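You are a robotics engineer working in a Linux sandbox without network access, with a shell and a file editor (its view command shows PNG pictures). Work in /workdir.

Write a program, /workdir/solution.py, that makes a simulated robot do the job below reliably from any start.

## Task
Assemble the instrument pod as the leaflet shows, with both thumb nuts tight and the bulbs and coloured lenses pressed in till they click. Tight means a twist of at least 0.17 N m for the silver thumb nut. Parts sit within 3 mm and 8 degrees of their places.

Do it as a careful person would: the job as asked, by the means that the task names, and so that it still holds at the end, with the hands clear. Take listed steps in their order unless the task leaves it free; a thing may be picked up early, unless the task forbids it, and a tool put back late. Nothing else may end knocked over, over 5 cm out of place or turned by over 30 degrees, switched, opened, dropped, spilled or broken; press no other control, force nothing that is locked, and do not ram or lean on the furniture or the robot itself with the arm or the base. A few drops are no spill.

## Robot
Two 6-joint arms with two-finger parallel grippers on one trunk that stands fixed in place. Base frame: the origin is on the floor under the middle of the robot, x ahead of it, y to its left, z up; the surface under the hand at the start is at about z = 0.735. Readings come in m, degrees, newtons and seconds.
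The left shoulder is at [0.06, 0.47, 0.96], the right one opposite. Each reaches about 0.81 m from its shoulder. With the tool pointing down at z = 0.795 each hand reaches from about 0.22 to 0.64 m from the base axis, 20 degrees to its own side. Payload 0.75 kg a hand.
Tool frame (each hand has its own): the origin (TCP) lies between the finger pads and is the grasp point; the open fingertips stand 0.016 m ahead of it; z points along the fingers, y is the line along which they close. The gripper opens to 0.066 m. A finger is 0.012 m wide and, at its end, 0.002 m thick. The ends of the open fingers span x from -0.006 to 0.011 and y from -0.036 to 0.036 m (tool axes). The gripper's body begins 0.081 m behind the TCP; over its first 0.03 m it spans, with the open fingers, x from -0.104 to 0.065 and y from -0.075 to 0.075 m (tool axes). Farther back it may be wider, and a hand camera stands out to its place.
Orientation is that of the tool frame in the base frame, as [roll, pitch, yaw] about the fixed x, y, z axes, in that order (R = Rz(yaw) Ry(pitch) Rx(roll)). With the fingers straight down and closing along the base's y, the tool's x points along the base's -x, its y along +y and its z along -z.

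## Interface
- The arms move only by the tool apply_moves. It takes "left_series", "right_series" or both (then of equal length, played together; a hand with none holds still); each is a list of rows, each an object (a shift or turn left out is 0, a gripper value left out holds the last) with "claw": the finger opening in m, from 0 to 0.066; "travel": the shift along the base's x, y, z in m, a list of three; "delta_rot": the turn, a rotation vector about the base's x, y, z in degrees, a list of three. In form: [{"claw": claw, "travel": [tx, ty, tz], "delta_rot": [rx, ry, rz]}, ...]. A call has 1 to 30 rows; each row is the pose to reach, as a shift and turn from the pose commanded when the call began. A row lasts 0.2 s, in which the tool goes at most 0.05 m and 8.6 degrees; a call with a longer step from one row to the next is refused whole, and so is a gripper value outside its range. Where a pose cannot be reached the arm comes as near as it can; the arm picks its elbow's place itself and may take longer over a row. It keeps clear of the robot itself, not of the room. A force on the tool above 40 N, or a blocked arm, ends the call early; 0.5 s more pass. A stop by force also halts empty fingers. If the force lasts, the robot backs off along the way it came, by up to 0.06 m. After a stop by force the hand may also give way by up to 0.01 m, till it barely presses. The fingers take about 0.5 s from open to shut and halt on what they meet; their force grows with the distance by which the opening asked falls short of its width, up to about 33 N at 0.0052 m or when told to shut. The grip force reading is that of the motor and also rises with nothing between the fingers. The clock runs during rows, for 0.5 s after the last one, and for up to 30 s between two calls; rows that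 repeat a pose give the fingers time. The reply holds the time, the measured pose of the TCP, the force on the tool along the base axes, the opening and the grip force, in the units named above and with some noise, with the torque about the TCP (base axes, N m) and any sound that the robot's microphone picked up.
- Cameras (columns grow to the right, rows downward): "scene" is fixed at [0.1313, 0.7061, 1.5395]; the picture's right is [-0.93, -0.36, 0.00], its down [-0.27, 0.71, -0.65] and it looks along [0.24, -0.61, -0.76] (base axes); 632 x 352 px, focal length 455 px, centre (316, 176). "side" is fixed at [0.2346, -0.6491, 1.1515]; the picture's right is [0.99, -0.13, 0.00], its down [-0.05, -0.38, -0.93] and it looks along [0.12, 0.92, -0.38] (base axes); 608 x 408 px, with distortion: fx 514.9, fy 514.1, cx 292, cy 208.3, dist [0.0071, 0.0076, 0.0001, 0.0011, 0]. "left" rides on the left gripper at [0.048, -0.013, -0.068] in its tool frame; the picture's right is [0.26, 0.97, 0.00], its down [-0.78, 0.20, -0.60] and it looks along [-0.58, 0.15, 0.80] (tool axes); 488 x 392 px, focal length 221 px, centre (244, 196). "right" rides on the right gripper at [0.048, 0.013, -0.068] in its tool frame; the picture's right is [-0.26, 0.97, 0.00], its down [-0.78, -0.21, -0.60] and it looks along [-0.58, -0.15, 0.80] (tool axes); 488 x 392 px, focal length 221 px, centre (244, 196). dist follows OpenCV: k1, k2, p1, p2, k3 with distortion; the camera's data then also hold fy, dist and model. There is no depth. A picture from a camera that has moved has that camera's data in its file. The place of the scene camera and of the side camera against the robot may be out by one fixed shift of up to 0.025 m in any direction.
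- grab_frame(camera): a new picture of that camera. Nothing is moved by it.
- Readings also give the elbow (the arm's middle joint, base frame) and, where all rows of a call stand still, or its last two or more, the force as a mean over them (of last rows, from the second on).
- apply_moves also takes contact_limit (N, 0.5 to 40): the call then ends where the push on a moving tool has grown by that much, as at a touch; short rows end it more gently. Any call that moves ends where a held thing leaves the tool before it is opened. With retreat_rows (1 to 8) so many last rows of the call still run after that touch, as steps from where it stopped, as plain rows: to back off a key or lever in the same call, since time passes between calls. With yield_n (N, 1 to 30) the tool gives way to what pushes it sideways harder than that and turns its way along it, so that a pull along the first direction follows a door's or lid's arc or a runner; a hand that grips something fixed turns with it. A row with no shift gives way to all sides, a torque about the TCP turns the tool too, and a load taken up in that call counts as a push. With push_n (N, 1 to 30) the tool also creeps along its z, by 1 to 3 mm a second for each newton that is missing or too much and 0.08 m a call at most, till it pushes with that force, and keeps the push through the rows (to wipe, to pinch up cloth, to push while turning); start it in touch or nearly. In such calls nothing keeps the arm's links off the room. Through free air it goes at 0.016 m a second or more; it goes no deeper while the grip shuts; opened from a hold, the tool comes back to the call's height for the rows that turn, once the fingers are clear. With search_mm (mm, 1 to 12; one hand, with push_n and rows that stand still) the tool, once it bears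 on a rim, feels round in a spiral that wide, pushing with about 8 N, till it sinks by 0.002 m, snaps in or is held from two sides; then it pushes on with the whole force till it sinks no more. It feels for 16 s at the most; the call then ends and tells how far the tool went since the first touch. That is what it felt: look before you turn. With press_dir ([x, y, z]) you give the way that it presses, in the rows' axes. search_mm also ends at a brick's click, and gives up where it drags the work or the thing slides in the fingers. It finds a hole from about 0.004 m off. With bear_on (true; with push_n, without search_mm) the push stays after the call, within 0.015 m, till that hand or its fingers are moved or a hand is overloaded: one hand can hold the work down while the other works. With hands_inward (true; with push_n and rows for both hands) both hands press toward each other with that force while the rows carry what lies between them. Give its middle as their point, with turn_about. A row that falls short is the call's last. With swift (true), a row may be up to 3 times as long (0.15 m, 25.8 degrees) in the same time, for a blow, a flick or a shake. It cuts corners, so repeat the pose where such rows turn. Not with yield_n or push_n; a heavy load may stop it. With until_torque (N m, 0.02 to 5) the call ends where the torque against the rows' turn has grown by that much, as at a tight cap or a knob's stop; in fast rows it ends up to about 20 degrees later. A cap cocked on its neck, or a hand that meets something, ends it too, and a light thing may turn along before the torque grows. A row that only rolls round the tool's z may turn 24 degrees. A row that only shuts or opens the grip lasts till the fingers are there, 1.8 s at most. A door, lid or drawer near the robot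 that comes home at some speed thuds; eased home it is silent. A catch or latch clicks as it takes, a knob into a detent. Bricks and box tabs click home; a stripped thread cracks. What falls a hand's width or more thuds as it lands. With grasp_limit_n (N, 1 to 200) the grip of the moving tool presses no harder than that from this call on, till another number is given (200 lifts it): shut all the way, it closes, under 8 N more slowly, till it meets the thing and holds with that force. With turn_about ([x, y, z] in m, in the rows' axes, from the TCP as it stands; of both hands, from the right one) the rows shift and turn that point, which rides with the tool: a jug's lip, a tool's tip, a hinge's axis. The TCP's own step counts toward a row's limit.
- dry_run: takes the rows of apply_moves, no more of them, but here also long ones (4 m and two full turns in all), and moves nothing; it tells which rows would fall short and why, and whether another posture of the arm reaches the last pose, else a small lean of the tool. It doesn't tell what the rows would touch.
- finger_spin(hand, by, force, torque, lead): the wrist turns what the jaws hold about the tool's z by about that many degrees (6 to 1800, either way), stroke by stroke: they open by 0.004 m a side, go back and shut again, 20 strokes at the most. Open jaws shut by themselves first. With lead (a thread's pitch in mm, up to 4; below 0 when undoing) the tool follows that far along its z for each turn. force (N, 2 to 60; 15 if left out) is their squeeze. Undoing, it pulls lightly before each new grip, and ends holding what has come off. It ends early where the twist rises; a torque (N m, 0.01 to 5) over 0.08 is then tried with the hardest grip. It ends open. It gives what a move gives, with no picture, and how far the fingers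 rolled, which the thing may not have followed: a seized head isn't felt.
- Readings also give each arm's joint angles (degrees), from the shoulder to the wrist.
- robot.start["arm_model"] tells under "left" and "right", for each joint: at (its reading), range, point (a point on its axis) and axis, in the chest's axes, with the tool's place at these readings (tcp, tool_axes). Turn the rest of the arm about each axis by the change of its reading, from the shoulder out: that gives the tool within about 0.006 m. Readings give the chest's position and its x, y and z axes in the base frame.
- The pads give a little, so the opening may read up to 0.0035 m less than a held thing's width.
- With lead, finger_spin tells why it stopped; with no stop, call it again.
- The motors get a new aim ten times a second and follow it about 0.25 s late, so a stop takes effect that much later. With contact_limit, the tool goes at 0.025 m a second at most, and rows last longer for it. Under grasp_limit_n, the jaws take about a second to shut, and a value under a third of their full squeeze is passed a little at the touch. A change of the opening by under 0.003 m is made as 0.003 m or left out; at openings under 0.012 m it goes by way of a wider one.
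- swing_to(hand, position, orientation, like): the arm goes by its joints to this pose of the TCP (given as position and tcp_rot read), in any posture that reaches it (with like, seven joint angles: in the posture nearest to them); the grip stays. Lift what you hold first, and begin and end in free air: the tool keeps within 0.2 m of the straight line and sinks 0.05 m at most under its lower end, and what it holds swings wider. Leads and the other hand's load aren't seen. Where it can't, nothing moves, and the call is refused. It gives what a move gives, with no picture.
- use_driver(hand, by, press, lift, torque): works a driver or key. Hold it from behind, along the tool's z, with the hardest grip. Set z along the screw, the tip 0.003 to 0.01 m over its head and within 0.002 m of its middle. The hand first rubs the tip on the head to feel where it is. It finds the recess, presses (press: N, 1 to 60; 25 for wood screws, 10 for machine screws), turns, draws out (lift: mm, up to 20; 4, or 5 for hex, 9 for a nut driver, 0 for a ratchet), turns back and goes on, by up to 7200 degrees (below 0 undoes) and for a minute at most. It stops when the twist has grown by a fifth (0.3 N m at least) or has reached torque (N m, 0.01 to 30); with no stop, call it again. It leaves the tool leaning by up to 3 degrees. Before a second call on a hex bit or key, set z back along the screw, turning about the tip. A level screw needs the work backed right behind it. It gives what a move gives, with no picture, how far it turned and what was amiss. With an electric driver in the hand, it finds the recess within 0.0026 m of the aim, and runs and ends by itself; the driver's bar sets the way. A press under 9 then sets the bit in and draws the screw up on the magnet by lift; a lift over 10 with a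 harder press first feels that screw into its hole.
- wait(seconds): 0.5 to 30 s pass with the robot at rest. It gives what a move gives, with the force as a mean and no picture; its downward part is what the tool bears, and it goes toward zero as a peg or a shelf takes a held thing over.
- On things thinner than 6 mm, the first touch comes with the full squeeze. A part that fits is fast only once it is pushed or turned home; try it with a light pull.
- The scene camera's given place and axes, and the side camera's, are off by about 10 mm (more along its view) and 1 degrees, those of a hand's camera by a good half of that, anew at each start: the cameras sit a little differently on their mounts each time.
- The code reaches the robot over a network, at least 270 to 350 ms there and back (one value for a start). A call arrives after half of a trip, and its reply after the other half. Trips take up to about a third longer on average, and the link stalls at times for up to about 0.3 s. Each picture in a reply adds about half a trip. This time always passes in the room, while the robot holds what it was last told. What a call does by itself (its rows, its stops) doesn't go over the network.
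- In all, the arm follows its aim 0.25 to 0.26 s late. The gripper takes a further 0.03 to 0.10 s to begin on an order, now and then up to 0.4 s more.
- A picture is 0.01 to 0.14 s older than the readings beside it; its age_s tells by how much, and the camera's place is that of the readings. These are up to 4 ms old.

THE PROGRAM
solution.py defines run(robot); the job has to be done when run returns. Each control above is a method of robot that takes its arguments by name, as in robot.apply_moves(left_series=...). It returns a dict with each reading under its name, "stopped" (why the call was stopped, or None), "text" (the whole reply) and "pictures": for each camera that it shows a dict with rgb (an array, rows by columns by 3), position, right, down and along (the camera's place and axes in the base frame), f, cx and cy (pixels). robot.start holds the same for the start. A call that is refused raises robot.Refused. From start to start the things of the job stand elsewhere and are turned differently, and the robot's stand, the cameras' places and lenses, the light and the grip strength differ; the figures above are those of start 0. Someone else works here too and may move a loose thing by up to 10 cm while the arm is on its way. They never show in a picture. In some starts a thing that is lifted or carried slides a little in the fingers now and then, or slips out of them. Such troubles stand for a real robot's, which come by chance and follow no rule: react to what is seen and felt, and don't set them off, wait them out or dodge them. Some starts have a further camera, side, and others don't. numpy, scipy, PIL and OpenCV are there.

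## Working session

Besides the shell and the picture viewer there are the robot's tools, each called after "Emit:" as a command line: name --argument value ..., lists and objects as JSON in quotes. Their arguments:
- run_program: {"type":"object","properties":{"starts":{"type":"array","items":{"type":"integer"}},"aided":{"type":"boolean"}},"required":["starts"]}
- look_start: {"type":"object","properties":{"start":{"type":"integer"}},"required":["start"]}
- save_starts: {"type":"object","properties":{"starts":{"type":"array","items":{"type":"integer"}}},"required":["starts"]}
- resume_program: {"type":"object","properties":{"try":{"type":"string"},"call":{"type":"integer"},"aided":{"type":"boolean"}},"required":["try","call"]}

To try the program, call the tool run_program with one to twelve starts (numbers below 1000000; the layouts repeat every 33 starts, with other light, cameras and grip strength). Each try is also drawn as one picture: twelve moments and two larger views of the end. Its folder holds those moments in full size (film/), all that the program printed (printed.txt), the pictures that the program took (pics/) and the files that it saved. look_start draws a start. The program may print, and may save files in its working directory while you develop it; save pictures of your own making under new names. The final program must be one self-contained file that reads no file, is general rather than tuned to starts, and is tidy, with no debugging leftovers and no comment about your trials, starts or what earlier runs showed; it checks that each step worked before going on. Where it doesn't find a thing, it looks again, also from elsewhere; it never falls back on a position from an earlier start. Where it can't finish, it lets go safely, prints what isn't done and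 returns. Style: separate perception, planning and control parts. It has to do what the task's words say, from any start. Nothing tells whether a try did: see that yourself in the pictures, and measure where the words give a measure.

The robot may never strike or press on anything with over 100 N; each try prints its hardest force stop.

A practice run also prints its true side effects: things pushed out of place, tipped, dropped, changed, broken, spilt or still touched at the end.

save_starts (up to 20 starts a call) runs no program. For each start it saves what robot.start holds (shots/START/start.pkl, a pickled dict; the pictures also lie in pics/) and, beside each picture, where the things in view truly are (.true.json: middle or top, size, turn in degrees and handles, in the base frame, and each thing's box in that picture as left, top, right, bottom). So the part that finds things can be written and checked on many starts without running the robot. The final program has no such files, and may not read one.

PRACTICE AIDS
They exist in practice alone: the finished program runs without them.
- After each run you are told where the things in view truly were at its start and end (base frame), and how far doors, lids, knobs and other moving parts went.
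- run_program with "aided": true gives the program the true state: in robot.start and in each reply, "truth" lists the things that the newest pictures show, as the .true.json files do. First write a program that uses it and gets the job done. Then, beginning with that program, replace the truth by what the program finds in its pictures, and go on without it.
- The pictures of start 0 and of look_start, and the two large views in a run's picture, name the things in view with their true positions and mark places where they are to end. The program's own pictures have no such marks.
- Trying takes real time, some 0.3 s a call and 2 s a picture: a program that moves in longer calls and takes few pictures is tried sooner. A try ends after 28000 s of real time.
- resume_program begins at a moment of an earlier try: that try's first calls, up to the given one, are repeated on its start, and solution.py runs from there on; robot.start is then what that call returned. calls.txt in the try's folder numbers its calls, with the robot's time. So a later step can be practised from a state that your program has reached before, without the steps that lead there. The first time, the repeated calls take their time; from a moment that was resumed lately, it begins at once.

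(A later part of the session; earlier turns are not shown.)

```bash
cd /workdir && cat runs/031_start180/printed.txt; echo ------; cat runs/031_start186/printed.txt; ls runs/031_start186 runs/031_start186/film; cat cm.py mont.py rp.py
```

```text
Trying again: the bulb is not home in its place
Trying again: no bulb was found
Trying again: no bulb was found
Trying again: no bulb was found
Trying again: no bulb was found
Trying again: no bulb was found
Trying again: no bulb was found
Stopped because no bulb was found. Not done: bulb, speedometer, fuel gauge, fascia, thumb nut, thumb nut, green lens, blue lens, red lens.
------
Trying again: the right arm was stopped on its way: stopped (right hand): the held thing left the tool; the commanded pose is now the measured one
A thumb nut is tight, with a twist of 0.24 N m read.
A thumb nut is tight, with a twist of 0.29 N m read.
Trying again: the blue lens was not where it had been
Trying again: no blue lens was found
Trying again: no blue lens was found
Trying again: no blue lens was found
Trying again: no blue lens was found
Trying again: no blue lens was found
Stopped because no blue lens was found. Not done: blue lens, red lens.
runs/031_start186:
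calls.txt
film
film.png
pics
printed.txt
solution.py

runs/031_start186/film:
00_0s.png
01_45s.png
02_134s.png
03_207s.png
04_327s.png
05_501s.png
06_765s.png
07_944s.png
08_1171s.png
09_1445s.png
10_1877s.png
11_2210s.png
import sys,os
run,a,b=sys.argv[1],int(sys.argv[2]),int(sys.argv[3])
pics=sorted(int(f.split('_')[0]) for f in os.listdir(f'runs/{run}/pics') if f.endswith('.png') and not f.startswith('000'))
k=0;last=0;cur=0
for l in open(f'runs/{run}/calls.txt'):
    w=l.split()
    if len(w)<4 or not w[0].isdigit(): continue
    t=float(w[1]);tag=''
    if w[3]=='grab_frame': cur=pics[k];tag='pic %d'%cur;k+=1
    if a<=cur<=b: print(w[0],'+%.1f'%(t-last),*w[3:],tag,end='; ')
    last=t
print()
import sys
from PIL import Image, ImageDraw
def mont(files,out,cols=3,scale=1.0,crop=None):
    ims=[]
    for f in files:
        im=Image.open(f).convert('RGB')
        if crop: im=im.crop(crop)
        if scale!=1: im=im.resize((int(im.width*scale),int(im.height*scale)),Image.LANCZOS)
        ImageDraw.Draw(im).text((3,3),f.split('/')[-1],fill=(255,255,0))
        ims.append(im)
    w=max(i.width for i in ims);h=max(i.height for i in ims)
    W=Image.new('RGB',(w*min(cols,len(ims)),h*((len(ims)+cols-1)//cols)))
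    for k,i in enumerate(ims): W.paste(i,((k%cols)*w,(k//cols)*h))
    W.save(out)
if __name__=='__main__':
    mont(sys.argv[4:],sys.argv[1],int(sys.argv[2]),float(sys.argv[3]))
# offline replay of a clean run's pictures: calibration + views
from m5 import *
import json,os
class Rep:
    def __init__(s,run):
        s.run=run;s.start=int(run.split('start')[1]);s.dir=f'runs/{run}/pics'
        s.pics=sorted((int(f.split('_')[0]),f.split('_')[1][:-4]) for f in os.listdir(s.dir) if f.endswith('.png') and not f.startswith('000'))
        f=f'runs/{run}/cal.pkl'
        if os.path.exists(f): s.cals,s.wb=pickle.load(open(f,'rb'))
        else: s.calibrate();pickle.dump((s.cals,s.wb),open(f,'wb'))
    def pic(s,n):
        h=dict(s.pics)[n];j=json.load(open(f'{s.dir}/{n:03d}_{h}.json'));j['rgb']=np.array(Image.open(f'{s.dir}/{n:03d}_{h}.png').convert('RGB'));return h,j
    def calibrate(s):
        st=truth.start(s.start);rep=s;todo=list(s.pics)
        class R:
            start=dict(st);Refused=KeyError
        link=Link(R);s.cals={};s.wb={}
        class A(Arm):
            Q=None
            @property
            def q(a): return a.Q if a.Q is not None else read_joints(link.reply,a.hand)
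            def swing(a,*stops): a.Q=stops[-1];a.parked=False
            def other_arm(a): o=[b for b in arms if b is not a][0];return arm_balls(o.hand,o.q)
            def look(a):
                if a.fresh is None:
                    n,h=todo.pop(0);assert h==a.hand,(n,h);a.fresh=j=rep.pic(n)[1]
                    T=camera_pose(j)@inv(a.calibration.nominal_mount);a.Q=min((inverse(h,T,b) for b in(1,-1)),key=lambda q:abs(q-a.q).max())
                j,a.fresh=a.fresh,None
                R.grab_frame=lambda camera:{'pictures':{camera:j}}
                return Arm.look(a)
        arms=[A(link,h) for h in SIDE]
        for a in arms:
            a.fresh=None
            for o in arms:
                if o is not a: o.park()
            persist(4,lambda k:calibrate(a,(0,20,-20,35)[k]));s.cals[a.hand]=a.calibration;s.wb[a.hand]=a.white_balance
            print(a.hand,np.linalg.norm(a.calibration.errors(a.calibration.x),axis=1),'next',todo[0])
    def view(s,n,opening=.03,bend=None):
        h,j=s.pic(n);c=s.cals[h];T=camera_pose(j)@inv(c.nominal_mount)
        qs=[inverse(h,T,b) for b in (1,-1)];q=min(qs,key=lambda q:abs(q[3])) if bend is None else qs[bend<0]
        v=View((j['rgb']*s.wb[h]).astype(np.float32),j['f'],np.array([j['cx'],j['cy']])-.5,c.mount());v.hidden=hidden_by_hand(v,opening,None);v.pose=c.tool(q)@c.mount();s.q=q;s.tool=c.tool(q)
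        return v
if __name__=='__main__': Rep(sys.argv[1])
```

```bash
cd /workdir && cat src/h_task.py
```

```text
# ======================================================================================
# The job: getting to know the arms and the table
# ======================================================================================

FIRST_LOOKS = ((-0.12, 0.16, 0.33, 0, -10), (0.03, 0.16, 0.33, 0, 0), (0.16, 0.16, 0.33, 0, 15))
SURVEY = ((0.15, 0.27, 0.25, 0, 20), (0.03, 0.15, 0.22, -60, 20), (-0.04, 0.3, 0.22, -95, 0), (0, 0.08, 0.2, -150, -40),
          (-0.1, 0.02, 0.25, -20, 10), (-0.08, 0.22, 0.22, 0, 20), (0.12, 0.1, 0.24, 0, 35), (0.03, 0.15, 0.22, 60, 20),
          (0.06, 0.33, 0.22, 95, 0), (0, 0.08, 0.2, 150, -40))
INSPECTION = ((((0, 0), (55, 20)), 2, 0.72), (((-55, 20),), 2, 0.62), (((110, 20), (-110, 20)), 1, 0.5))
STOCK = {FASCIA: 1, GAUGES[0]: 1, GAUGES[1]: 1, BULB: 3, NUT: 2, **{kind: 1 for kind in LENSES.values()}}


def tour(arm, looks, swerve=0):
    """Pictures of the arm's half of the table, each with the joint readings."""
    for x, y, distance, yaw, tilt in looks:
        view = arm.look_at([x, y * SIDE[arm.hand], 0], distance, yaw + swerve, tilt)
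        if view:
            yield view, arm.q


def calibrate(arm, swerve):
    """Learns the arm's and its camera's errors from pictures of the board, and returns those pictures."""
    calibration = arm.calibration = Calibration(arm.hand, arm.calibration.nominal_mount, arm.calibration.rough_base)
    shots = list(tour(arm, FIRST_LOOKS, swerve))

    def posed():
        return [View(v.rgb, v.focal, v.centre, calibration.tool(q) @ calibration.mount(), v.hidden) for v, q in shots]

    def learn(k, pod, doubt=MM):
        reaches = (20, 14, 10, 7, 5, 3, 2, 2) if len(calibration.sightings) < 7 else (7, 5, 3, 2, 2)
        fit, pod = fit_camera(posed()[k], pod, doubt, reaches)
        if fit.share > 0.6:
            calibration.add(shots[k][1], fit)
        return pod

    first = shots[0][0]
    fingers = View(np.max([v.rgb for v, _ in shots], 0), first.focal, first.centre, calibration.mount())
    mount = fit_mount(fingers, arm.opening)
    calibration.add(None, mount)
    board = find_board(posed())
    if mount.share < 0.7 or board is None:
        raise Failed(f"the {arm.hand} camera did not make out the fingers and the board")
    calibration.rough_base = inv(board) @ calibration.rough_base
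    pod = rough_pod(posed(), False)
    if np.linalg.norm(pod[:3, 3]) < 0.012 and abs(yaw_of(pod)) < 7 * DEG:
        pod = learn(0, np.eye(4))
    else:
        pod = learn(0, pod, 5 * MM)
    if len(calibration.sightings) < 2:
        raise Failed(f"the {arm.hand} camera's picture did not match the board")
    for k in range(1, len(shots)):
        learn(k, pod)
    for shot in tour(arm, SURVEY, swerve):
        shots.append(shot)
        learn(-1, pod)
    if (np.linalg.norm(calibration.errors(calibration.x), axis=1) < 8).sum() < 9:
        raise Failed(f"the {arm.hand} arm could not be calibrated")
    if arm.look_at(carry(calibration.base(), (STAND_FRONT - 0.01, 0.15 * SIDE[arm.hand], STAND_TOP)), 0.2):
        calibration.stand_front = find_stand(arm.look(), calibration.base())
    views = posed()
    gain = (WOOD / wood_colour(views)).astype(np.float32)
    arm.white_balance = arm.white_balance * gain
    return [View(v.rgb * gain, v.focal, v.centre, v.pose, v.hidden) for v in views]


def persist(tries, action):
    """Calls action(attempt) until it works."""
    for attempt in range(tries):
        try:
            return action(attempt)
        except Failed as trouble:
            if attempt == tries - 1:
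                raise
            print(f"Trying again: {trouble}")


class Bench:
    """Both arms and the scene: finds parts, picks them up and sets them down."""

    def __init__(self, robot):
        self.link = Link(robot)
        self.arms = [Arm(self.link, hand) for hand in SIDE]
        self.scene = Scene()
        self.misses = [[] for _ in SIDE]

    def use(self, arm):
        """Gets the other arm out of the way."""
        for other in self.arms:
            if other is not arm:
                other.park()
        return arm

    def nearest(self, point):
        return min(self.arms, key=lambda arm: np.linalg.norm(arm.calibration.shoulder() - point))

    def survey(self):
        views = []
        for arm in self.arms:
            views += persist(4, lambda attempt: calibrate(self.use(arm), (0, 20, -20, 35)[attempt]))
        if not self.scene.see_pod(best_views(views, 0 * Z, 4)):
            self.find_pod(self.nearest(0 * Z))
        self.scene.take_stock(views, STOCK)

    def search(self, kind, around=None):
        """Looks for a missing part: first around a place, then over the whole table, and from other sides."""
        rounds = [[(self.nearest(around), around, yaw, 10) for yaw in (0, 60, -60)]] if around is not None else []
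        for yaw, tilt in ((0, 10), (50, 20)):
            rounds.append([(arm, (x, y * SIDE[arm.hand], 0), yaw, tilt) for arm in self.arms
                           for x, y in ((-0.1, 0.07), (0.02, 0.05), (0.15, 0.1), (0.15, 0.3), (-0.08, 0.3))])
        for looks in rounds:
            views = [self.use(arm).look_at(target, 0.25, yaw, tilt) for arm, target, yaw, tilt in looks]
            views = [v for v in views if v]
            for inside_pod in (False, True) if views else ():
                self.scene.take_stock(views, {kind: STOCK[kind]}, inside_pod)
                if sum(p.kind is kind for p in self.scene.parts) == STOCK[kind]:
                    return

    def find_pod(self, arm):
        """Looks for the pod from above when it is not where it was."""
        views = []
        for yaw, tilt in ((0, 10), (50, 20), (-50, 20)):
            views += filter(None, [self.use(arm).look_at(self.scene.pod[:3, 3], 0.27, yaw, tilt)])
            if views and self.scene.see_pod(views, self.scene.guess_pod(views)):
                return
        raise Failed("the pod was not found")

    def watch_pod(self, arm):
        """Updates the held part's pose and, as far as the hand's camera sees it past that part, the pod's."""
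        view = arm.look()
        self.check_hold(arm, view)
        if arm.held.kind is FASCIA:
            if not self.scene.dials_in_place(view):
                raise Failed("the pod has moved")
        elif not self.scene.glimpse_pod(view):
            arm.rise()
            self.find_pod(arm)

    def sight_pod(self, arm, tool):
        """Measures the pod from where the hand will be when it holds the fascia, which hides the pod."""
        arm.hover(tool)
        if not self.scene.see_pod([arm.look()]):
            self.find_pod(arm)
            raise Failed("the pod has moved")

    def lose(self, part):
        """Forgets where a part was and looks for it."""
        self.scene.parts.remove(part)
        self.search(part.kind, part.middle * (1, 1, 0))

    def inspect(self, arm, part):
        """Takes a close look at a loose part from two sides or more and updates its pose. Returns the pictures."""
        kind, views, floor = part.kind, [], self.scene.floor_for(part)
        distance = 0.15 + 1.2 * min(kind.radius, 0.06)
        for looks, least_views, enough in INSPECTION:
            views += filter(None, [self.use(arm).look_at(part.middle, distance, *look) for look in looks])
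            if len(views) < least_views:
                continue
            best = find_again(views, part, floor)
            if best.score > enough:
                part.pose, part.steady = best.pose, best.steady
                return views
            if best.score < 0.15:
                break
        self.lose(part)
        raise Failed(f"the {kind.name} was not where it had been")

    def plan(self, part, seat, bias=(0, 0), held=None):
        return plan_transfer([arm.calibration for arm in self.arms], part, self.scene.pod @ seat,
                             obstacles_for(self.scene, part), self.misses, bias, held)

    @contextmanager
    def trying(self, transfer, tool):
        """Notes the tool's pose as one to avoid if what is done there fails."""
        self.misses[transfer.hand].append(tool)
        yield
        self.misses[transfer.hand].pop()

    def prepare(self, part, seat):
        """Has the part inspected by the arm that is to pick it up. Returns the plan and the pictures."""
        try:
            hand = self.plan(part, seat).hand
        except Failed:
            hand = self.arms.index(self.nearest(part.middle))
        for loyalty in (0.7, 10):
            views = self.inspect(self.arms[hand], part)
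            transfer = self.plan(part, seat, loyalty * (np.arange(2) != hand))
            if transfer.hand == hand:
                return transfer, views
            hand = transfer.hand
        raise Failed(f"neither hand can take the {part.kind.name}")

    def pick(self, part, transfer, views):
        arm, kind, grip = self.arms[transfer.hand], part.kind, transfer.grip
        arm.hover(transfer.start @ grip.approach)
        arm.line(shift((0.012 + 0.5 * kind.height) * Z) @ transfer.start @ grip.approach)
        view = arm.look()
        pose = see_close(views, view, Part(kind, transfer.start, part.steady), arm.pose)
        if pose is None:
            raise Failed(f"the {kind.name} has moved")
        part.pose = pose
        arm.settle(part.pose @ grip.approach, 1.3 * MM, 0.005)
        arm.pinch()
        if not arm.grips(grip.width):
            arm.grip(transfer.opening)
            raise Failed(f"the fingers did not shut on the {kind.name} as they should")
        pose = inv(arm.pose) @ part.pose @ grip.approach @ inv(grip.tool)
        arm.held = Part(kind, shift((inv(grip.tool) - pose)[1, 3] * Y) @ pose)
        arm.grasp = Grasp(arm.pose, transfer.opening, grip.width, arm.held.pose)
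        arm.rise()
        self.check_hold(arm, arm.look())

    def check_hold(self, arm, view):
        """Makes sure that the part is between the fingers, and updates its pose there."""
        if not arm.holds():
            raise Failed(f"the {arm.held.kind.name} is no longer held")
        arm.held.pose = see_held(view, arm.calibration.mount(), arm.held, arm.grasp.pose, arm.opening).pose

    def let_go(self, arm, part, opening):
        part.pose = arm.pose @ arm.held.pose
        arm.grip(opening)
        arm.held = None
        arm.rise()

    def set_down(self, arm, part, transfer):
        arm.hover(transfer.goal @ inv(arm.held.pose))
        self.check_hold(arm, arm.look())
        pose = transfer.goal @ inv(arm.held.pose)
        arm.line(shift(0.008 * Z) @ pose)
        arm.line(shift(-1.5 * MM * Z) @ pose, 0.003)
        self.let_go(arm, part, transfer.release)
        part.pose, part.steady = transfer.goal, True

    def bring(self, part, seat):
        """Brings a part over its seat, by way of the board if need be. Returns the arm that holds it and the plan."""
        for _ in range(5):
            transfer, views = self.prepare(part, seat)
            arm, planned = self.arms[transfer.hand], self.scene.pod
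            arm.grip(transfer.opening)
            if transfer.final and part.kind is FASCIA:
                self.sight_pod(arm, transfer.goal @ transfer.grip.tool)
            with self.trying(transfer, transfer.start @ transfer.grip.approach):
                self.pick(part, transfer, views)
            for _ in range(3):
                if not transfer.final:
                    break
                with self.trying(transfer, transfer.goal @ transfer.grip.tool):
                    arm.hover(transfer.goal @ inv(arm.held.pose))
                self.watch_pod(arm)
                if np.linalg.norm(gap(planned, self.scene.pod) * (1, 1, 1, 0.1, 0.1, 0.1)) < 0.008:
                    transfer.goal = inv(planned) @ transfer.goal
                    return arm, transfer
                bias = np.where(np.arange(2) == transfer.hand, 0, np.inf)
                transfer, planned = self.plan(part, seat, bias, transfer.grip), self.scene.pod
            if transfer.final:
                break
            with self.trying(transfer, transfer.goal @ transfer.grip.tool):
                self.set_down(arm, part, transfer)
        raise Failed(f"the {part.kind.name} could not be brought to the pod")

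    def put_back(self, arm, part):
        """Sets the held part down where it was taken."""
        arm.rise()
        arm.hover(arm.grasp.tool)
        arm.line(shift(0.008 * Z) @ arm.grasp.tool)
        arm.line(arm.grasp.tool, 0.003)
        self.let_go(arm, part, arm.grasp.opening)

    def empty_hands(self, part):
        """Leaves both hands empty and in free air. A part that has slipped out is looked for."""
        for arm in self.arms:
            if arm.held:
                arm.grip(0)
            if arm.holds():
                self.put_back(arm, part)
            elif arm.held:
                part.pose, arm.held = arm.pose @ arm.held.pose, None
                arm.rise()
                arm.grip(MAX_OPENING)
                self.lose(part)
            arm.rise()


# ======================================================================================
# The job: fitting the parts
# ======================================================================================

@dataclass
class Seat:
    """Where a part belongs in the pod's frame, and the heights above that (mm) at which it enters and is in."""
    kind: Kind
    place: tuple
    mouth: float
    inside: float
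    clicks: bool = False

    @property
    def pose(self):
        return shift(np.array(self.place) * MM)


THREAD = 5.5
SEATS = [*(Seat(BULB, (x, y, 4.6), 6.5, 4.5, True) for x, y in SOCKETS),
         *(Seat(kind, (0, ring[0], POD_FLOOR), 8.5, 3) for kind, ring in zip(GAUGES, GAUGE_RINGS)),
         Seat(FASCIA, (0, 0, FASCIA_SEAT), 15.5, 2.5),
         *(Seat(NUT, (x, y, COVER + THREAD), STUD_TOP - COVER - THREAD, 4) for x, y in STUDS),
         *(Seat(LENSES[tint], (x, BAR[1], FASCIA_SEAT + BAR_TOP - 7), 7, 5.3, True)
           for tint, (x, _) in COLLARS.items())]
NUDGES = np.array([(0, 0), (0, 0), (1, 0), (-1, 0), (0, 1), (0, -1), (1, 1), (-1, -1), (1, -1), (-1, 1)]) * 1.5 * MM
KEY_TURNS = np.array([0, 5, -5, 10, -10]) * DEG
BRACE_PUSH = 12


class Assembly(Bench):
    """Fits the parts in the leaflet's order."""

    def height(self, arm, goal):
        """How far (mm) the held part is above its goal."""
        return ((arm.pose @ arm.held.pose)[2, 3] - goal[2, 3]) / MM

    def descend(self, arm, seat, goal, tool):
        """Lowers the held part stage by stage, pushing lightly on what stops it. Returns the height it gets to."""
        stages = np.linspace(seat.mouth - 3, 1.5 * seat.clicks, 1 + int(seat.mouth / 5))
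        for stage in stages:
            pose = shift(stage * MM * Z) @ tool
            arm.line(pose, 0.002)
            if stage == stages[-1] or self.height(arm, goal) > stage + 1.5:
                arm.push(pose, 0, 3)
                if self.height(arm, goal) > stage + 1.8:
                    break
        return self.height(arm, goal)

    def enter(self, arm, seat, spun):
        """Lowers the held part into its seat, aiming anew until it goes in. Returns the tool's pose at the seat."""
        misses = key_misses = 0
        while misses < len(NUDGES) and key_misses < len(KEY_TURNS):
            arm.line(shift((seat.mouth + 10) * MM * Z) @ self.scene.pod @ spun @ inv(arm.held.pose))
            self.watch_pod(arm)
            goal = shift([*NUDGES[misses], 0]) @ self.scene.pod_as_seen @ spun @ turn(2, KEY_TURNS[key_misses])
            tool = goal @ inv(arm.held.pose)
            if np.linalg.norm(gap(arm.pose, tool)[:2]) > 0.012:
                raise Failed("the pod has moved")
            arm.settle(shift((seat.mouth + 3.5) * MM * Z) @ tool, np.array([0.7, 0.7, 1.5]) * MM)
            height = self.descend(arm, seat, goal, tool)
            if height < seat.inside:
                return tool
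            if seat.kind in GAUGES and height < 6.5:
                key_misses += 1
            else:
                misses += 1
        raise Failed(f"the {seat.kind.name} would not go into its place")

    def press(self, arm, tool, most):
        """Pushes harder and harder until the part clicks, or gives way without a click."""
        force, start = 3, None
        while force < most and not self.link.clicked and arm.push(tool, force, force + 3):
            force += 3
            if force == 12:
                start = arm.pose[2, 3]
            if force > 12 and start - arm.pose[2, 3] > 2 * MM:
                break
        arm.ease(force, 4)

    def thumb(self, arm, part):
        """Presses on a bulb or a lens that stands in its hole with the shut fingers."""
        top = carry(self.scene.pod @ part.seat, (part.kind.height + 1.5 * MM) * Z)
        tool = plan_press(arm.calibration, top[None], np.zeros(1), arm.other_arm(), obstacles_for(self.scene, part))[1]
        if tool is None:
            raise Failed(f"the fingers cannot get on top of the {part.kind.name}")
        arm.grip(0)
        tool = self.approach(arm, tool)
        arm.settle(shift(3 * MM * Z) @ tool, 0.8 * MM)
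        arm.line(tool, 0.002)
        self.press(arm, tool, 36)
        arm.rise()

    def approach(self, arm, tool):
        """Comes to just over a pose at the pod and looks again. Returns the pose, moved along with the pod."""
        planned = self.scene.pod
        arm.hover(tool)
        seen = self.scene.glimpse_pod(arm.look(), 0.5)
        moved = self.scene.pod @ inv(planned) @ tool
        if not seen or np.linalg.norm(gap(tool, moved)[:3]) > 0.008:
            raise Failed("the pod has moved")
        arm.line(shift(0.012 * Z) @ moved)
        return moved

    def place(self, arm, part, seat, transfer):
        self.link.clicked = False
        tool = self.enter(arm, seat, transfer.goal)
        if seat.clicks:
            self.press(arm, tool, 27)
        else:
            arm.ease(3, 1)
        self.let_go(arm, part, transfer.release)

    def sits(self, views, part):
        """Whether pictures show the pod with the part in its seat."""
        if not self.scene.see_pod(views):
            return False
        kind, seat = part.kind, self.scene.pod_as_seen @ part.seat
        if kind is FASCIA:
            return abs(seat[2, 3] - FASCIA_SEAT * MM) < 3 * MM and seat[2, 2] > np.cos(2 * DEG)
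        if kind is BULB or kind in LENSES.values():
            return any(stands_at(view, kind, seat) for view in views)
        sighting = refine(views, kind, seat, False)
        error = abs(untwist(sighting.pose @ inv(seat), carry(seat, kind.middle)))
        return (sighting.score > 0.4 and error[:3].max() < 3 * MM
                and (kind is NUT or (error[3:5].max() < 5 * DEG and error[5] < 7 * DEG)))

    def seen_in_seat(self, arm, part):
        """Looks at a fitted part from two sides, and from others if that does not show it in its seat."""
        for yaws in ((-30, 30), (-70, 0, 70)):
            views = [self.use(arm).look_at(part.middle, 0.19, yaw, 15) for yaw in yaws]
            views = [view for view in views if view]
            if views and not self.scene.see_pod(views):
                self.find_pod(arm)
            elif views and self.sits(views, part):
                return True
        return False

    def confirm(self, arm, part, seat):
        """Counts a part as fitted if it is seen in its seat and, where it should, has clicked; else looks for it."""
        part.seat = seat.pose
        for presses_left in (2, 1, 0):
            if not self.seen_in_seat(arm, part):
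                break
            if self.link.clicked or not seat.clicks:
                return
            if presses_left:
                try:
                    self.thumb(arm, part)
                except Failed as trouble:
                    print(f"Trying again: {trouble}")
                    arm.rise()
        part.seat = None
        self.lose(part)
        raise Failed(f"the {part.kind.name} is not home in its place")

    def choose(self, seat):
        """The loose part for a seat: one that could roll off the board's edge, or else the nearest."""
        if not self.scene.loose(seat.kind):
            self.search(seat.kind)
        if not self.scene.loose(seat.kind):
            raise Failed(f"no {seat.kind.name} was found")
        place = carry(self.scene.pod, seat.pose[:3, 3])
        return min(self.scene.loose(seat.kind),
                   key=lambda p: (min(abs(box_distance(p.middle, *BOARD)), 4), np.linalg.norm(p.middle - place)))

    def fit(self, seat):
        part = self.choose(seat)
        try:
            arm, transfer = self.bring(part, seat.pose)
            with self.trying(transfer, transfer.goal @ transfer.grip.tool):
                self.place(arm, part, seat, transfer)
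        except Failed:
            persist(3, lambda _: self.empty_hands(part))
            raise
        self.confirm(arm, part, seat)
        return part

    def turn_home(self, nut, twists):
        """One hand turns a nut down its stud while the other keeps the pod from turning along.

        The list of twists read so far lasts from try to try. The stop at a snug nut ends the other hand's push, too.
        """
        home = np.r_[nut.seat[:2, 3], COVER * MM]
        team = plan_teamwork([arm.calibration for arm in self.arms], self.scene.pod, carry(self.scene.pod, home),
                             obstacles_for(self.scene, nut))
        arm, helper = self.arms[team.hand], self.arms[1 - team.hand]
        self.use(arm).grip(TURNING_OPENING)
        helper.grip(0)
        try:
            arm.hover(team.poses(arm.calibration, carry(self.scene.pod, home), team.half))
            brace = self.approach(helper, team.brace)
            helper.line(brace, 0.003)
            helper.push(brace, 0, BRACE_PUSH)
            self.approach(arm, team.poses(arm.calibration, carry(self.scene.pod, home), team.half))
            turner = Turner(arm, team, carry(self.scene.pod, home))
            if not twists:
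                turner.run_down()
                helper.push(brace, 0, BRACE_PUSH)
            turner.draw_tight(self.scene, twists)
        finally:
            arm.grip(TURNING_OPENING)
            arm.rise()
            helper.rise()
        pilot, nut.seat = nut.seat, shift(home)
        if not self.seen_in_seat(arm, nut):
            nut.seat = pilot
            twists.clear()
            raise Failed("the thumb nut is not down on the fascia")

    def tighten(self, nut):
        twists = []

        def attempt(number):
            if number:
                self.find_pod(self.nearest(nut.middle))
            self.turn_home(nut, twists)

        persist(8, attempt)
        twist = np.sort(twists)[-3]
        if twist < TIGHT:
            raise Failed(f"the fingers slip on the thumb nut at a twist of {twist:.2f} N m")
        print(f"A thumb nut is tight, with a twist of {twist:.2f} N m read.")

    def build(self, to_do):
        """Works through a list of seats, and takes each off it when it is done."""
        self.survey()
        while to_do:
            self.misses = [[] for _ in SIDE]
            part = persist(7, lambda _: self.fit(to_do[0]))
            if part.kind is NUT:
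                self.tighten(part)
            to_do.pop(0)

    def withdraw(self):
        """Lets go of whatever is still held, as low as the hand can safely get, and takes both hands away."""
        for arm in self.arms:
            try:
                if arm.held:
                    self.put_back(arm, Part(arm.held.kind, arm.held.pose))
                arm.rise()
                arm.park()
            except Failed as trouble:
                print(f"The {arm.hand} hand was not taken away: {trouble}")


def run(robot):
    job, to_do = Assembly(robot), list(SEATS)
    try:
        job.build(to_do)
        print("The instrument pod is assembled.")
    except Failed as trouble:
        print(f"Stopped because {trouble}. Not done: {', '.join(seat.kind.name for seat in to_do)}.")
    finally:
        job.withdraw()
```

```bash
cd /workdir && cat src/g_control.py
```

```text
# ======================================================================================
# Control: the arms
# ======================================================================================

class Link:
    """The robot and its latest readings.

    It keeps the hands' commanded poses, which any stop makes unknown, and whether a part was heard to snap in and
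    not to pop out again.
    """

    def __init__(self, robot):
        self.robot, self.reply = robot, robot.start
        self.aims = {}
        self.clicked = False

    def call(self, control, **arguments):
        try:
            self.reply = getattr(self.robot, control)(**arguments)
        except self.robot.Refused as refusal:
            raise Refused(f"{control} was refused: {refusal}") from None
        if self.reply["stopped"]:
            self.aims.clear()
        for sound in re.findall(r"\b(snap|pop)\b", " ".join(re.findall(r"heard:.*", self.reply["text"]))):
            self.clicked = sound == "snap"
        return self.reply


def camera_pose(picture):
    U, _, V = np.linalg.svd(np.array([picture["right"], picture["down"], picture["along"]]).T)
    T = shift(picture["position"])
    T[:3, :3] = U @ V
    return T


def sag(hand, q):
    """How far the arm's weight draws each joint from its command."""
    L = weight_levers(hand, q)
    return np.array([0, 1.63 * L[0] + 1.76 * L[1], 2.0 * L[2], 3.5 * L[3], 1.95 * L[4], 0]) * DEG


def slack(hand, q):
    """How far a joint's command has to lead before the joint overcomes its friction."""
    return np.array([0.28, 0.1 + 1.365 * abs(weight_levers(hand, q)[1]), 0.42, 0.12, 0.11, 0.26]) * DEG


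STIFFNESS = np.array([95, 240, 240, 50, 88, 20])
NO_LOAD = np.zeros((0, 3))


@dataclass
class Grasp:
    """How a held part was taken: the tool's pose, the opening before, its width and its pose in the tool frame."""
    tool: np.ndarray
    opening: float
    width: float
    pose: np.ndarray


class Arm:
    """One arm, moved in true world poses: makes up for its calibration errors, sag and friction."""
    ROW_SHIFT, ROW_TURN, ROWS = 0.047, 8.5 * DEG, 30

    def __init__(self, link, hand):
        self.link, self.hand = link, hand
        start = read_pose(link.reply, hand)
        self.calibration = Calibration(hand, inv(start) @ camera_pose(link.reply["pictures"][hand]), USUAL_BASE)
        self.white_balance = np.ones(3)
        self.held = None
        self.grasp = None
        self.parked = False

    @property
    def q(self):
        return read_joints(self.link.reply, self.hand)

    @property
    def pose(self):
        return self.calibration.tool(self.q)

    @property
    def aim(self):
        return self.link.aims.get(self.hand)

    @property
    def bend(self):
        return 1 if self.calibration.wrist_bend(self.q) >= 0 else -1

    @property
    def opening(self):
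        return self.link.reply[self.hand + "_gripper_width"]

    @property
    def load(self):
        """The corners of the held part in the tool frame."""
        return carry(self.held.pose, self.held.kind.corners) if self.held else NO_LOAD

    def grips(self, width):
        return -5 * MM < self.opening - width < 2.5 * MM

    def holds(self):
        return self.held is not None and self.grips(self.grasp.width)

    def look(self):
        picture = self.link.robot.grab_frame(camera=self.hand)["pictures"][self.hand]
        view = View((picture["rgb"] * self.white_balance).astype(np.float32), picture["f"],
                    np.array([picture["cx"], picture["cy"]]) - 0.5, self.calibration.mount())
        view.hidden = hidden_by_hand(view, self.opening, self.held)
        view.pose = self.pose @ view.pose
        return view

    def holding(self, q, push=0.0):
        """The command that holds the joints at q while the fingertips bear their load and push down."""
        force = ((HANDLING[self.held.kind].weight if self.held else 0) - push) * Z
        true = q + self.calibration.offsets(q, self.calibration.x)
        tips = carry(forward(self.hand, true), FINGERTIPS - 2 * MM * Z)
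        return q - sag(self.hand, q) + force @ jacobian(self.hand, true, tips)[:3] / STIFFNESS

    def jump(self, command):
        """Sends one joint command, which also makes the commanded pose known."""
        T, like = forward(self.hand, command), np.zeros(7)
        like[READ_INDEX] = command * READ_SIGN[self.hand] / DEG
        self.link.call("swing_to", hand=self.hand, position=T[:3, 3].tolist(), like=like.tolist(),
                       orientation=Rotation.from_matrix(T[:3, :3]).as_euler("xyz", degrees=True).tolist())
        if self.link.reply["stopped"]:
            raise Failed(f"the {self.hand} arm was stopped on its way: {self.link.reply['stopped']}")
        self.link.aims[self.hand] = T

    def command(self, commands, **options):
        """Sends joint commands as rows, with further rows wherever a step would be too long."""
        if self.aim is None:
            self.jump(self.holding(self.q))
        poses = [self.aim]
        for T in forward(self.hand, np.array(commands)):
            step, last = gap(poses[-1], T), poses[-1]
            n = int(max(np.linalg.norm(step[:3]) / self.ROW_SHIFT, np.linalg.norm(step[3:]) / self.ROW_TURN)) + 1
            poses += [blend(last, T, (k + 1) / n) for k in range(n)]
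        for batch in np.array_split(np.array(poses[1:]), (len(poses) - 2) // self.ROWS + 1):
            steps = [gap(self.aim, T) for T in batch]
            rows = [{"travel": s[:3].tolist(), "delta_rot": (s[3:] / DEG).tolist()} for s in steps]
            reply = self.link.call("apply_moves", **{self.hand + "_series": rows}, **options)
            if reply["stopped"] or "out of reach" in reply["text"]:
                self.link.aims.pop(self.hand, None)
                return False
            self.link.aims[self.hand] = batch[-1]
        return True

    def leading(self, path, push):
        """The commands that lead the joints along a path of readings, ahead of their friction."""
        heading, commands = np.zeros(6), []
        for before, q in zip(path, path[1:]):
            heading = np.where(abs(q - before) > 0.004 * DEG, np.sign(q - before), heading)
            commands.append(self.holding(q, push) + heading * slack(self.hand, q))
        return commands

    def follow(self, path, push=0.0, **options):
        """Goes along a path of readings and lets the joints rest at its end."""
        commands = self.leading(np.vstack([self.q, path]), push)
        return self.command([*commands, commands[-1], self.holding(path[-1], push)], **options)

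    def path_through(self, poses):
        path = self.calibration.joints(poses, self.bend)
        if np.isnan(path).any():
            raise Failed(f"the {self.hand} arm cannot reach that far")
        return path

    def line(self, goal, step=0.012):
        """Moves the tool along a straight line, with a slow end."""
        start = self.pose
        way = gap(start, goal)
        rows = int(max(np.linalg.norm(way[:3]) / step, np.linalg.norm(way[3:]) / (5 * DEG))) + 1
        share = np.r_[np.linspace(0, 1 - 0.25 / rows, rows + 1)[1:], 1]
        if not self.follow(self.path_through(np.array([blend(start, goal, t) for t in share]))):
            raise Failed(f"the {self.hand} arm fell short: {self.link.reply['stopped'] or 'out of reach'}")

    def glide(self, q):
        """Goes straight in joint space by rows."""
        if not self.follow(np.linspace(self.q, q, 4 + int(abs(q - self.q).max() / (4 * DEG)))[1:]):
            raise Failed(f"the {self.hand} arm was stopped on its way")

    def swing(self, *stops):
        """Goes through free air, straight in joint space from stop to stop.

        With a load the robot refuses some swings, and all that take the wrist through straight; rows do those.
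        """
        self.parked = False
        for stop in stops:
            start = self.q
            if self.held and start[4] * stop[4] < 0:
                self.glide(stop)
                continue
            for q in np.linspace(start, stop, 2 + int(abs(stop - start).max() / (100 * DEG)))[1:]:
                try:
                    self.jump(self.holding(q) + np.sign(stop - start) * slack(self.hand, q))
                except Refused:
                    self.glide(q)

    def other_arm(self):
        other = next(hand for hand in SIDE if hand != self.hand)
        return arm_balls(other, read_joints(self.link.reply, other))

    def route(self, q):
        return route(self.calibration, self.q, q, self.opening, self.load, self.other_arm())

    def travel(self, q):
        stops = self.route(q)
        if stops is None:
            raise Failed(f"the {self.hand} arm has no free way")
        self.swing(*stops)

    def hover(self, pose):
        """Travels to the safe height over a pose, in the posture that suits that pose."""
        q, _ = postures(self.calibration, pose[None], min(self.opening, 0.02), APPROACH)
        bend = 1 if self.calibration.wrist_bend(q[0]) >= 0 else -1
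        q = self.calibration.joints(overhead(pose, self.opening, self.load), bend)
        if np.isnan(q).any():
            raise Failed(f"the {self.hand} arm cannot reach that far")
        self.travel(q)

    def rise(self):
        """Lifts the hand straight up to the safe height."""
        if lowest(self.pose, self.opening, self.load) < SAFE_HEIGHT - 3 * MM:
            self.line(shift(3 * MM * Z) @ overhead(self.pose, self.opening, self.load))

    def park(self):
        if not self.parked:
            self.travel(inverse(self.hand, tool_pose([0.3, 0.44 * SIDE[self.hand], 1.05], 0, 0)))
            self.parked = True

    def look_at(self, target, distance, yaw=0, tilt=0):
        """A picture of a place from about the given direction (degrees), or None if the arm can't get there."""
        for q in viewpoints(self.calibration, self.q, np.asarray(target, float), distance, yaw * DEG, tilt * DEG,
                            self.opening, self.load):
            stops = self.route(q)
            if stops:
                self.swing(*stops)
                view = self.look()
                view.hidden |= self.calibration.past_stand(view.eye, view.pixel_points()) < 3 * MM
                return view
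        return None

    def settle(self, goal, within, step=0.004, tries=3):
        """Goes to a pose, and corrects while the tool is farther off than within along the world's axes."""
        for _ in range(tries):
            self.line(goal, step)
            if np.all(abs(gap(goal, self.pose)[:3]) < within):
                break

    def push(self, pose, start, end):
        """Holds the tool to a pose while its downward push goes from one force to another."""
        q = self.calibration.joints(pose, self.bend)
        forces = np.linspace(start, end, 2 + int(abs(end - start) / 2.5))[1:]
        return self.command([self.holding(q, force) for force in (*forces, end)])

    def ease(self, force, rest):
        """Takes a push down to a lighter one."""
        for less in (force / 2.5, rest):
            if rest <= less < force:
                self.push(self.pose, force, less)
                force = less

    def sweep(self, poses, push=0.0, **options):
        """Moves the tool through poses. Says whether it got to the last one."""
        return self.follow(self.path_through(poses), push, **options)

    def wind(self, poses, push=0.0):
        """Turns the tool from the first pose through the others, and returns the torque about the vertical at each."""
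        path, torques = self.path_through(poses), []
        for before, q in zip(path, path[1:]):
            if not self.command(self.leading(np.linspace(before, q, 3), push)):
                raise Failed(f"the {self.hand} hand's turn was {self.link.reply['stopped'] or 'out of reach'}")
            torques.append(self.link.reply[self.hand + "_ft_torque"][2])
        return np.array(torques)

    def grip(self, opening):
        self.link.call("apply_moves", **{self.hand + "_series": [{"claw": float(opening)}]})

    def pinch(self):
        """Shuts the fingers slowly and lightly at first, so that a part which they only just catch is not flung."""
        for force in (5, 200):
            self.link.call("apply_moves", **{self.hand + "_series": [{"claw": 0.0}]}, grasp_limit_n=force)


SLACK_TWIST, SNUG, TIGHT = 0.09, 0.12, 0.17
TIGHT_STROKES, MOST_STROKES = 12, 32


class Turner:
    """A hand at a thumb nut, which it turns clockwise stroke by stroke."""

    def __init__(self, arm, team, nut):
        self.arm, self.team, self.nut = arm, team, nut

    def poses(self, yaws):
        return self.team.poses(self.arm.calibration, self.nut, yaws)

    def arc(self, start, end):
        return self.poses(np.linspace(start, end, 2 + int(abs(end - start) / 8.4))[1:])

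    def come_to(self, yaw):
        """Turns the open fingers about the nut."""
        now = wrap(yaw_of(self.arm.pose) - yaw_of(self.poses(0))) / DEG
        if abs(now - yaw) > 20:
            self.arm.sweep(self.arc(now, yaw))
        self.arm.settle(self.poses(yaw), 1.2 * MM)

    def take(self, yaw):
        self.come_to(yaw)
        self.arm.grip(0)
        if not self.arm.grips(NUT_WIDTH):
            raise Failed("the fingers missed the thumb nut")

    def run_down(self):
        """Turns the nut in long strokes until it resists."""
        arm, half = self.arm, self.team.half
        for _ in range(2 + int(1500 / half)):
            self.take(half)
            through = arm.sweep(self.arc(half, -half), 2, until_torque=SNUG)
            if not through and "torque" not in (arm.link.reply["stopped"] or ""):
                raise Failed("the fingers slipped off the thumb nut")
            arm.grip(TURNING_OPENING)
            if not through:
                return
        raise Failed("the thumb nut turns without getting tight")

    def draw_tight(self, scene, twists):
        """Turns the nut on in short strokes, and adds the highest twist of each to a list.

        A nut can bind for some strokes and then turn on, and the fingers slip before they could harm the thread, so
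        the strokes go on until many have been tight.
        """
        arm, start = self.arm, self.nut
        yaws = self.team.short_stroke(arm.calibration, start)
        self.come_to(yaws[0])
        friction = arm.wind(self.poses(yaws)).mean()
        while np.sum(np.array(twists) >= TIGHT) < TIGHT_STROKES and len(twists) < MOST_STROKES:
            view = arm.look()
            self.nut = see_nut(view, self.nut)
            if self.nut is None or np.linalg.norm(self.nut - start) > 0.018 or not scene.glimpse_pod(view, 0.35):
                raise Failed("the pod has moved")
            self.take(yaws[0])
            twists.append(arm.wind(self.poses(yaws), 2).max() - friction)
            arm.grip(TURNING_OPENING)
            if len(twists) >= 6 and max(twists[-6:]) < SLACK_TWIST:
                twists.clear()
                raise Failed("the thumb nut still turns freely")
```

```bash
cd /workdir && ls runs/031_start180/pics | grep png | tr '\n' ' ' | cut -c1-1500; echo; python3 cm.py 031_start180 60 140 | cut -c1-6000
```

```text
000_left.png 000_right.png 000_scene.png 000_side.png 003_left.png 006_left.png 008_left.png 010_left.png 013_left.png 015_left.png 017_left.png 020_left.png 023_left.png 025_left.png 027_left.png 030_left.png 032_left.png 035_left.png 036_left.png 040_right.png 042_right.png 044_right.png 047_right.png 049_right.png 051_right.png 054_right.png 057_right.png 059_right.png 061_right.png 064_right.png 066_right.png 068_right.png 071_right.png 072_right.png 076_left.png 078_left.png 087_left.png 093_left.png 099_left.png 101_left.png 119_left.png 121_left.png 124_left.png 126_left.png 132_left.png 140_left.png 146_left.png 148_left.png 156_right.png 158_right.png 163_right.png 169_right.png 176_right.png 178_right.png 183_right.png 206_right.png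 208_right.png 211_right.png 213_right.png 215_right.png 217_right.png 220_right.png 223_right.png 226_left.png 228_left.png 231_left.png 233_left.png 235_left.png 238_right.png 240_right.png 242_right.png 244_right.png 246_right.png 250_left.png 252_left.png 254_left.png 256_left.png 258_left.png 261_right.png 263_right.png 266_right.png 268_right.png 270_right.png 274_left.png 276_left.png 281_left.png 287_left.png 294_left.png 296_left.png 313_left.png 315_left.png 317_left.png 319_left.png 321_left.png 323_left.png 325_left.png 329_right.png 331_right.png 333_right.png 335_right.png 337_right.png 340_left.png 342_left.png 344_left.png 346_left.png 349_left.png 352_right.png 354_right.png 356_right.png 358_right.png 360_right.png 365_l

51 +0.2 grab_frame pic 61; 52 +2.4 swing_to ; 53 +0.3 grab_frame pic 64; 54 +1.8 swing_to ; 55 +0.3 grab_frame pic 66; 56 +2.3 swing_to ; 57 +0.3 grab_frame pic 68; 58 +2.4 swing_to ; 59 +0.3 grab_frame pic 71; 60 +0.4 grab_frame pic 72; 61 +32.4 swing_to ; 62 +2.2 swing_to ; 63 +0.3 grab_frame pic 76; 64 +2.2 swing_to ; 65 +0.3 grab_frame pic 78; 66 +2.2 apply_moves ; 67 +1.2 swing_to ; 68 +2.2 swing_to ; 69 +2.2 swing_to ; 70 +1.2 swing_to ; 71 +2.2 apply_moves ; 72 +0.3 grab_frame pic 87; 73 +2.9 apply_moves ; 74 +2.0 apply_moves ; 75 +1.5 apply_moves ; 76 +2.6 apply_moves ; 77 +0.3 grab_frame pic 93; 78 +1.5 swing_to ; 79 +2.0 swing_to ; 80 +2.1 swing_to ; 81 +1.2 swing_to ; 82 +0.3 grab_frame pic 99; 83 +2.5 apply_moves ; 84 +0.3 grab_frame pic 101; 85 +2.1 apply_moves ; 86 +2.1 apply_moves ; 87 +1.8 apply_moves ; 88 +1.4 apply_moves ; 89 +1.5 apply_moves ; 90 +1.4 apply_moves ; 91 +1.4 apply_moves ; 92 +1.4 apply_moves ; 93 +1.4 apply_moves ; 94 +2.0 apply_moves ; 95 +1.4 apply_moves ; 96 +1.2 apply_moves ; 97 +2.5 apply_moves ;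 98 +2.2 swing_to ; 99 +0.3 grab_frame pic 119; 100 +2.2 swing_to ; 101 +0.3 grab_frame pic 121; 102 +7.0 swing_to ; 103 +0.3 grab_frame pic 124; 104 +2.2 swing_to ; 105 +0.3 grab_frame pic 126; 106 +1.8 swing_to ; 107 +2.0 swing_to ; 108 +2.0 swing_to ; 109 +1.2 swing_to ; 110 +0.3 grab_frame pic 132; 111 +6.6 apply_moves ; 112 +1.2 swing_to ; 113 +2.0 swing_to ; 114 +2.0 swing_to ; 115 +1.2 swing_to ; 116 +2.5 apply_moves ; 117 +0.3 grab_frame pic 140; 118 +2.9 apply_moves ; 119 +2.5 apply_moves ; 120 +1.5 apply_moves ; 121 +2.9 apply_moves ; 
```

```bash
cd /workdir && python3 cm.py 031_start180 270 330 | cut -c1-3000; P=runs/031_start180/pics; python3 mont.py v/a.png 3 1.0 $P/274_left.png $P/281_left.png $P/287_left.png $P/294_left.png $P/296_left.png $P/313_left.png $P/315_left.png $P/317_left.png $P/319_left.png
```

```text
234 +0.3 grab_frame pic 270; 235 +7.0 swing_to ; 236 +1.7 swing_to ; 237 +1.8 swing_to ; 238 +0.3 grab_frame pic 274; 239 +2.4 swing_to ; 240 +0.3 grab_frame pic 276; 241 +2.2 apply_moves ; 242 +2.0 swing_to ; 243 +2.2 apply_moves ; 244 +0.3 grab_frame pic 281; 245 +2.8 apply_moves ; 246 +1.6 apply_moves ; 247 +2.0 apply_moves ; 248 +1.5 apply_moves ; 249 +2.7 apply_moves ; 250 +0.3 grab_frame pic 287; 251 +1.3 swing_to ; 252 +2.1 swing_to ; 253 +2.1 swing_to ; 254 +2.1 swing_to ; 255 +1.2 swing_to ; 256 +0.3 grab_frame pic 294; 257 +2.6 apply_moves ; 258 +0.3 grab_frame pic 296; 259 +2.1 apply_moves ; 260 +1.6 apply_moves ; 261 +2.3 apply_moves ; 262 +1.6 apply_moves ; 263 +1.4 apply_moves ; 264 +1.4 apply_moves ; 265 +1.4 apply_moves ; 266 +1.4 apply_moves ; 267 +1.4 apply_moves ; 268 +1.5 apply_moves ; 269 +2.0 apply_moves ; 270 +1.4 apply_moves ; 271 +1.2 apply_moves ; 272 +2.8 apply_moves ; 273 +2.5 swing_to ; 274 +0.2 grab_frame pic 313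; 275 +2.2 swing_to ; 276 +0.3 grab_frame pic 315; 277 +2.1 swing_to ; 278 +0.3 grab_frame pic 317; 279 +1.7 swing_to ; 280 +0.3 grab_frame pic 319; 281 +1.5 swing_to ; 282 +0.3 grab_frame pic 321; 283 +1.7 swing_to ; 284 +0.4 grab_frame pic 323; 285 +2.0 swing_to ; 286 +0.3 grab_frame pic 325; 287 +2.1 swing_to ; 288 +1.9 swing_to ; 289 +0.3 grab_frame pic 329; 290 +1.7 swing_to ; 
```

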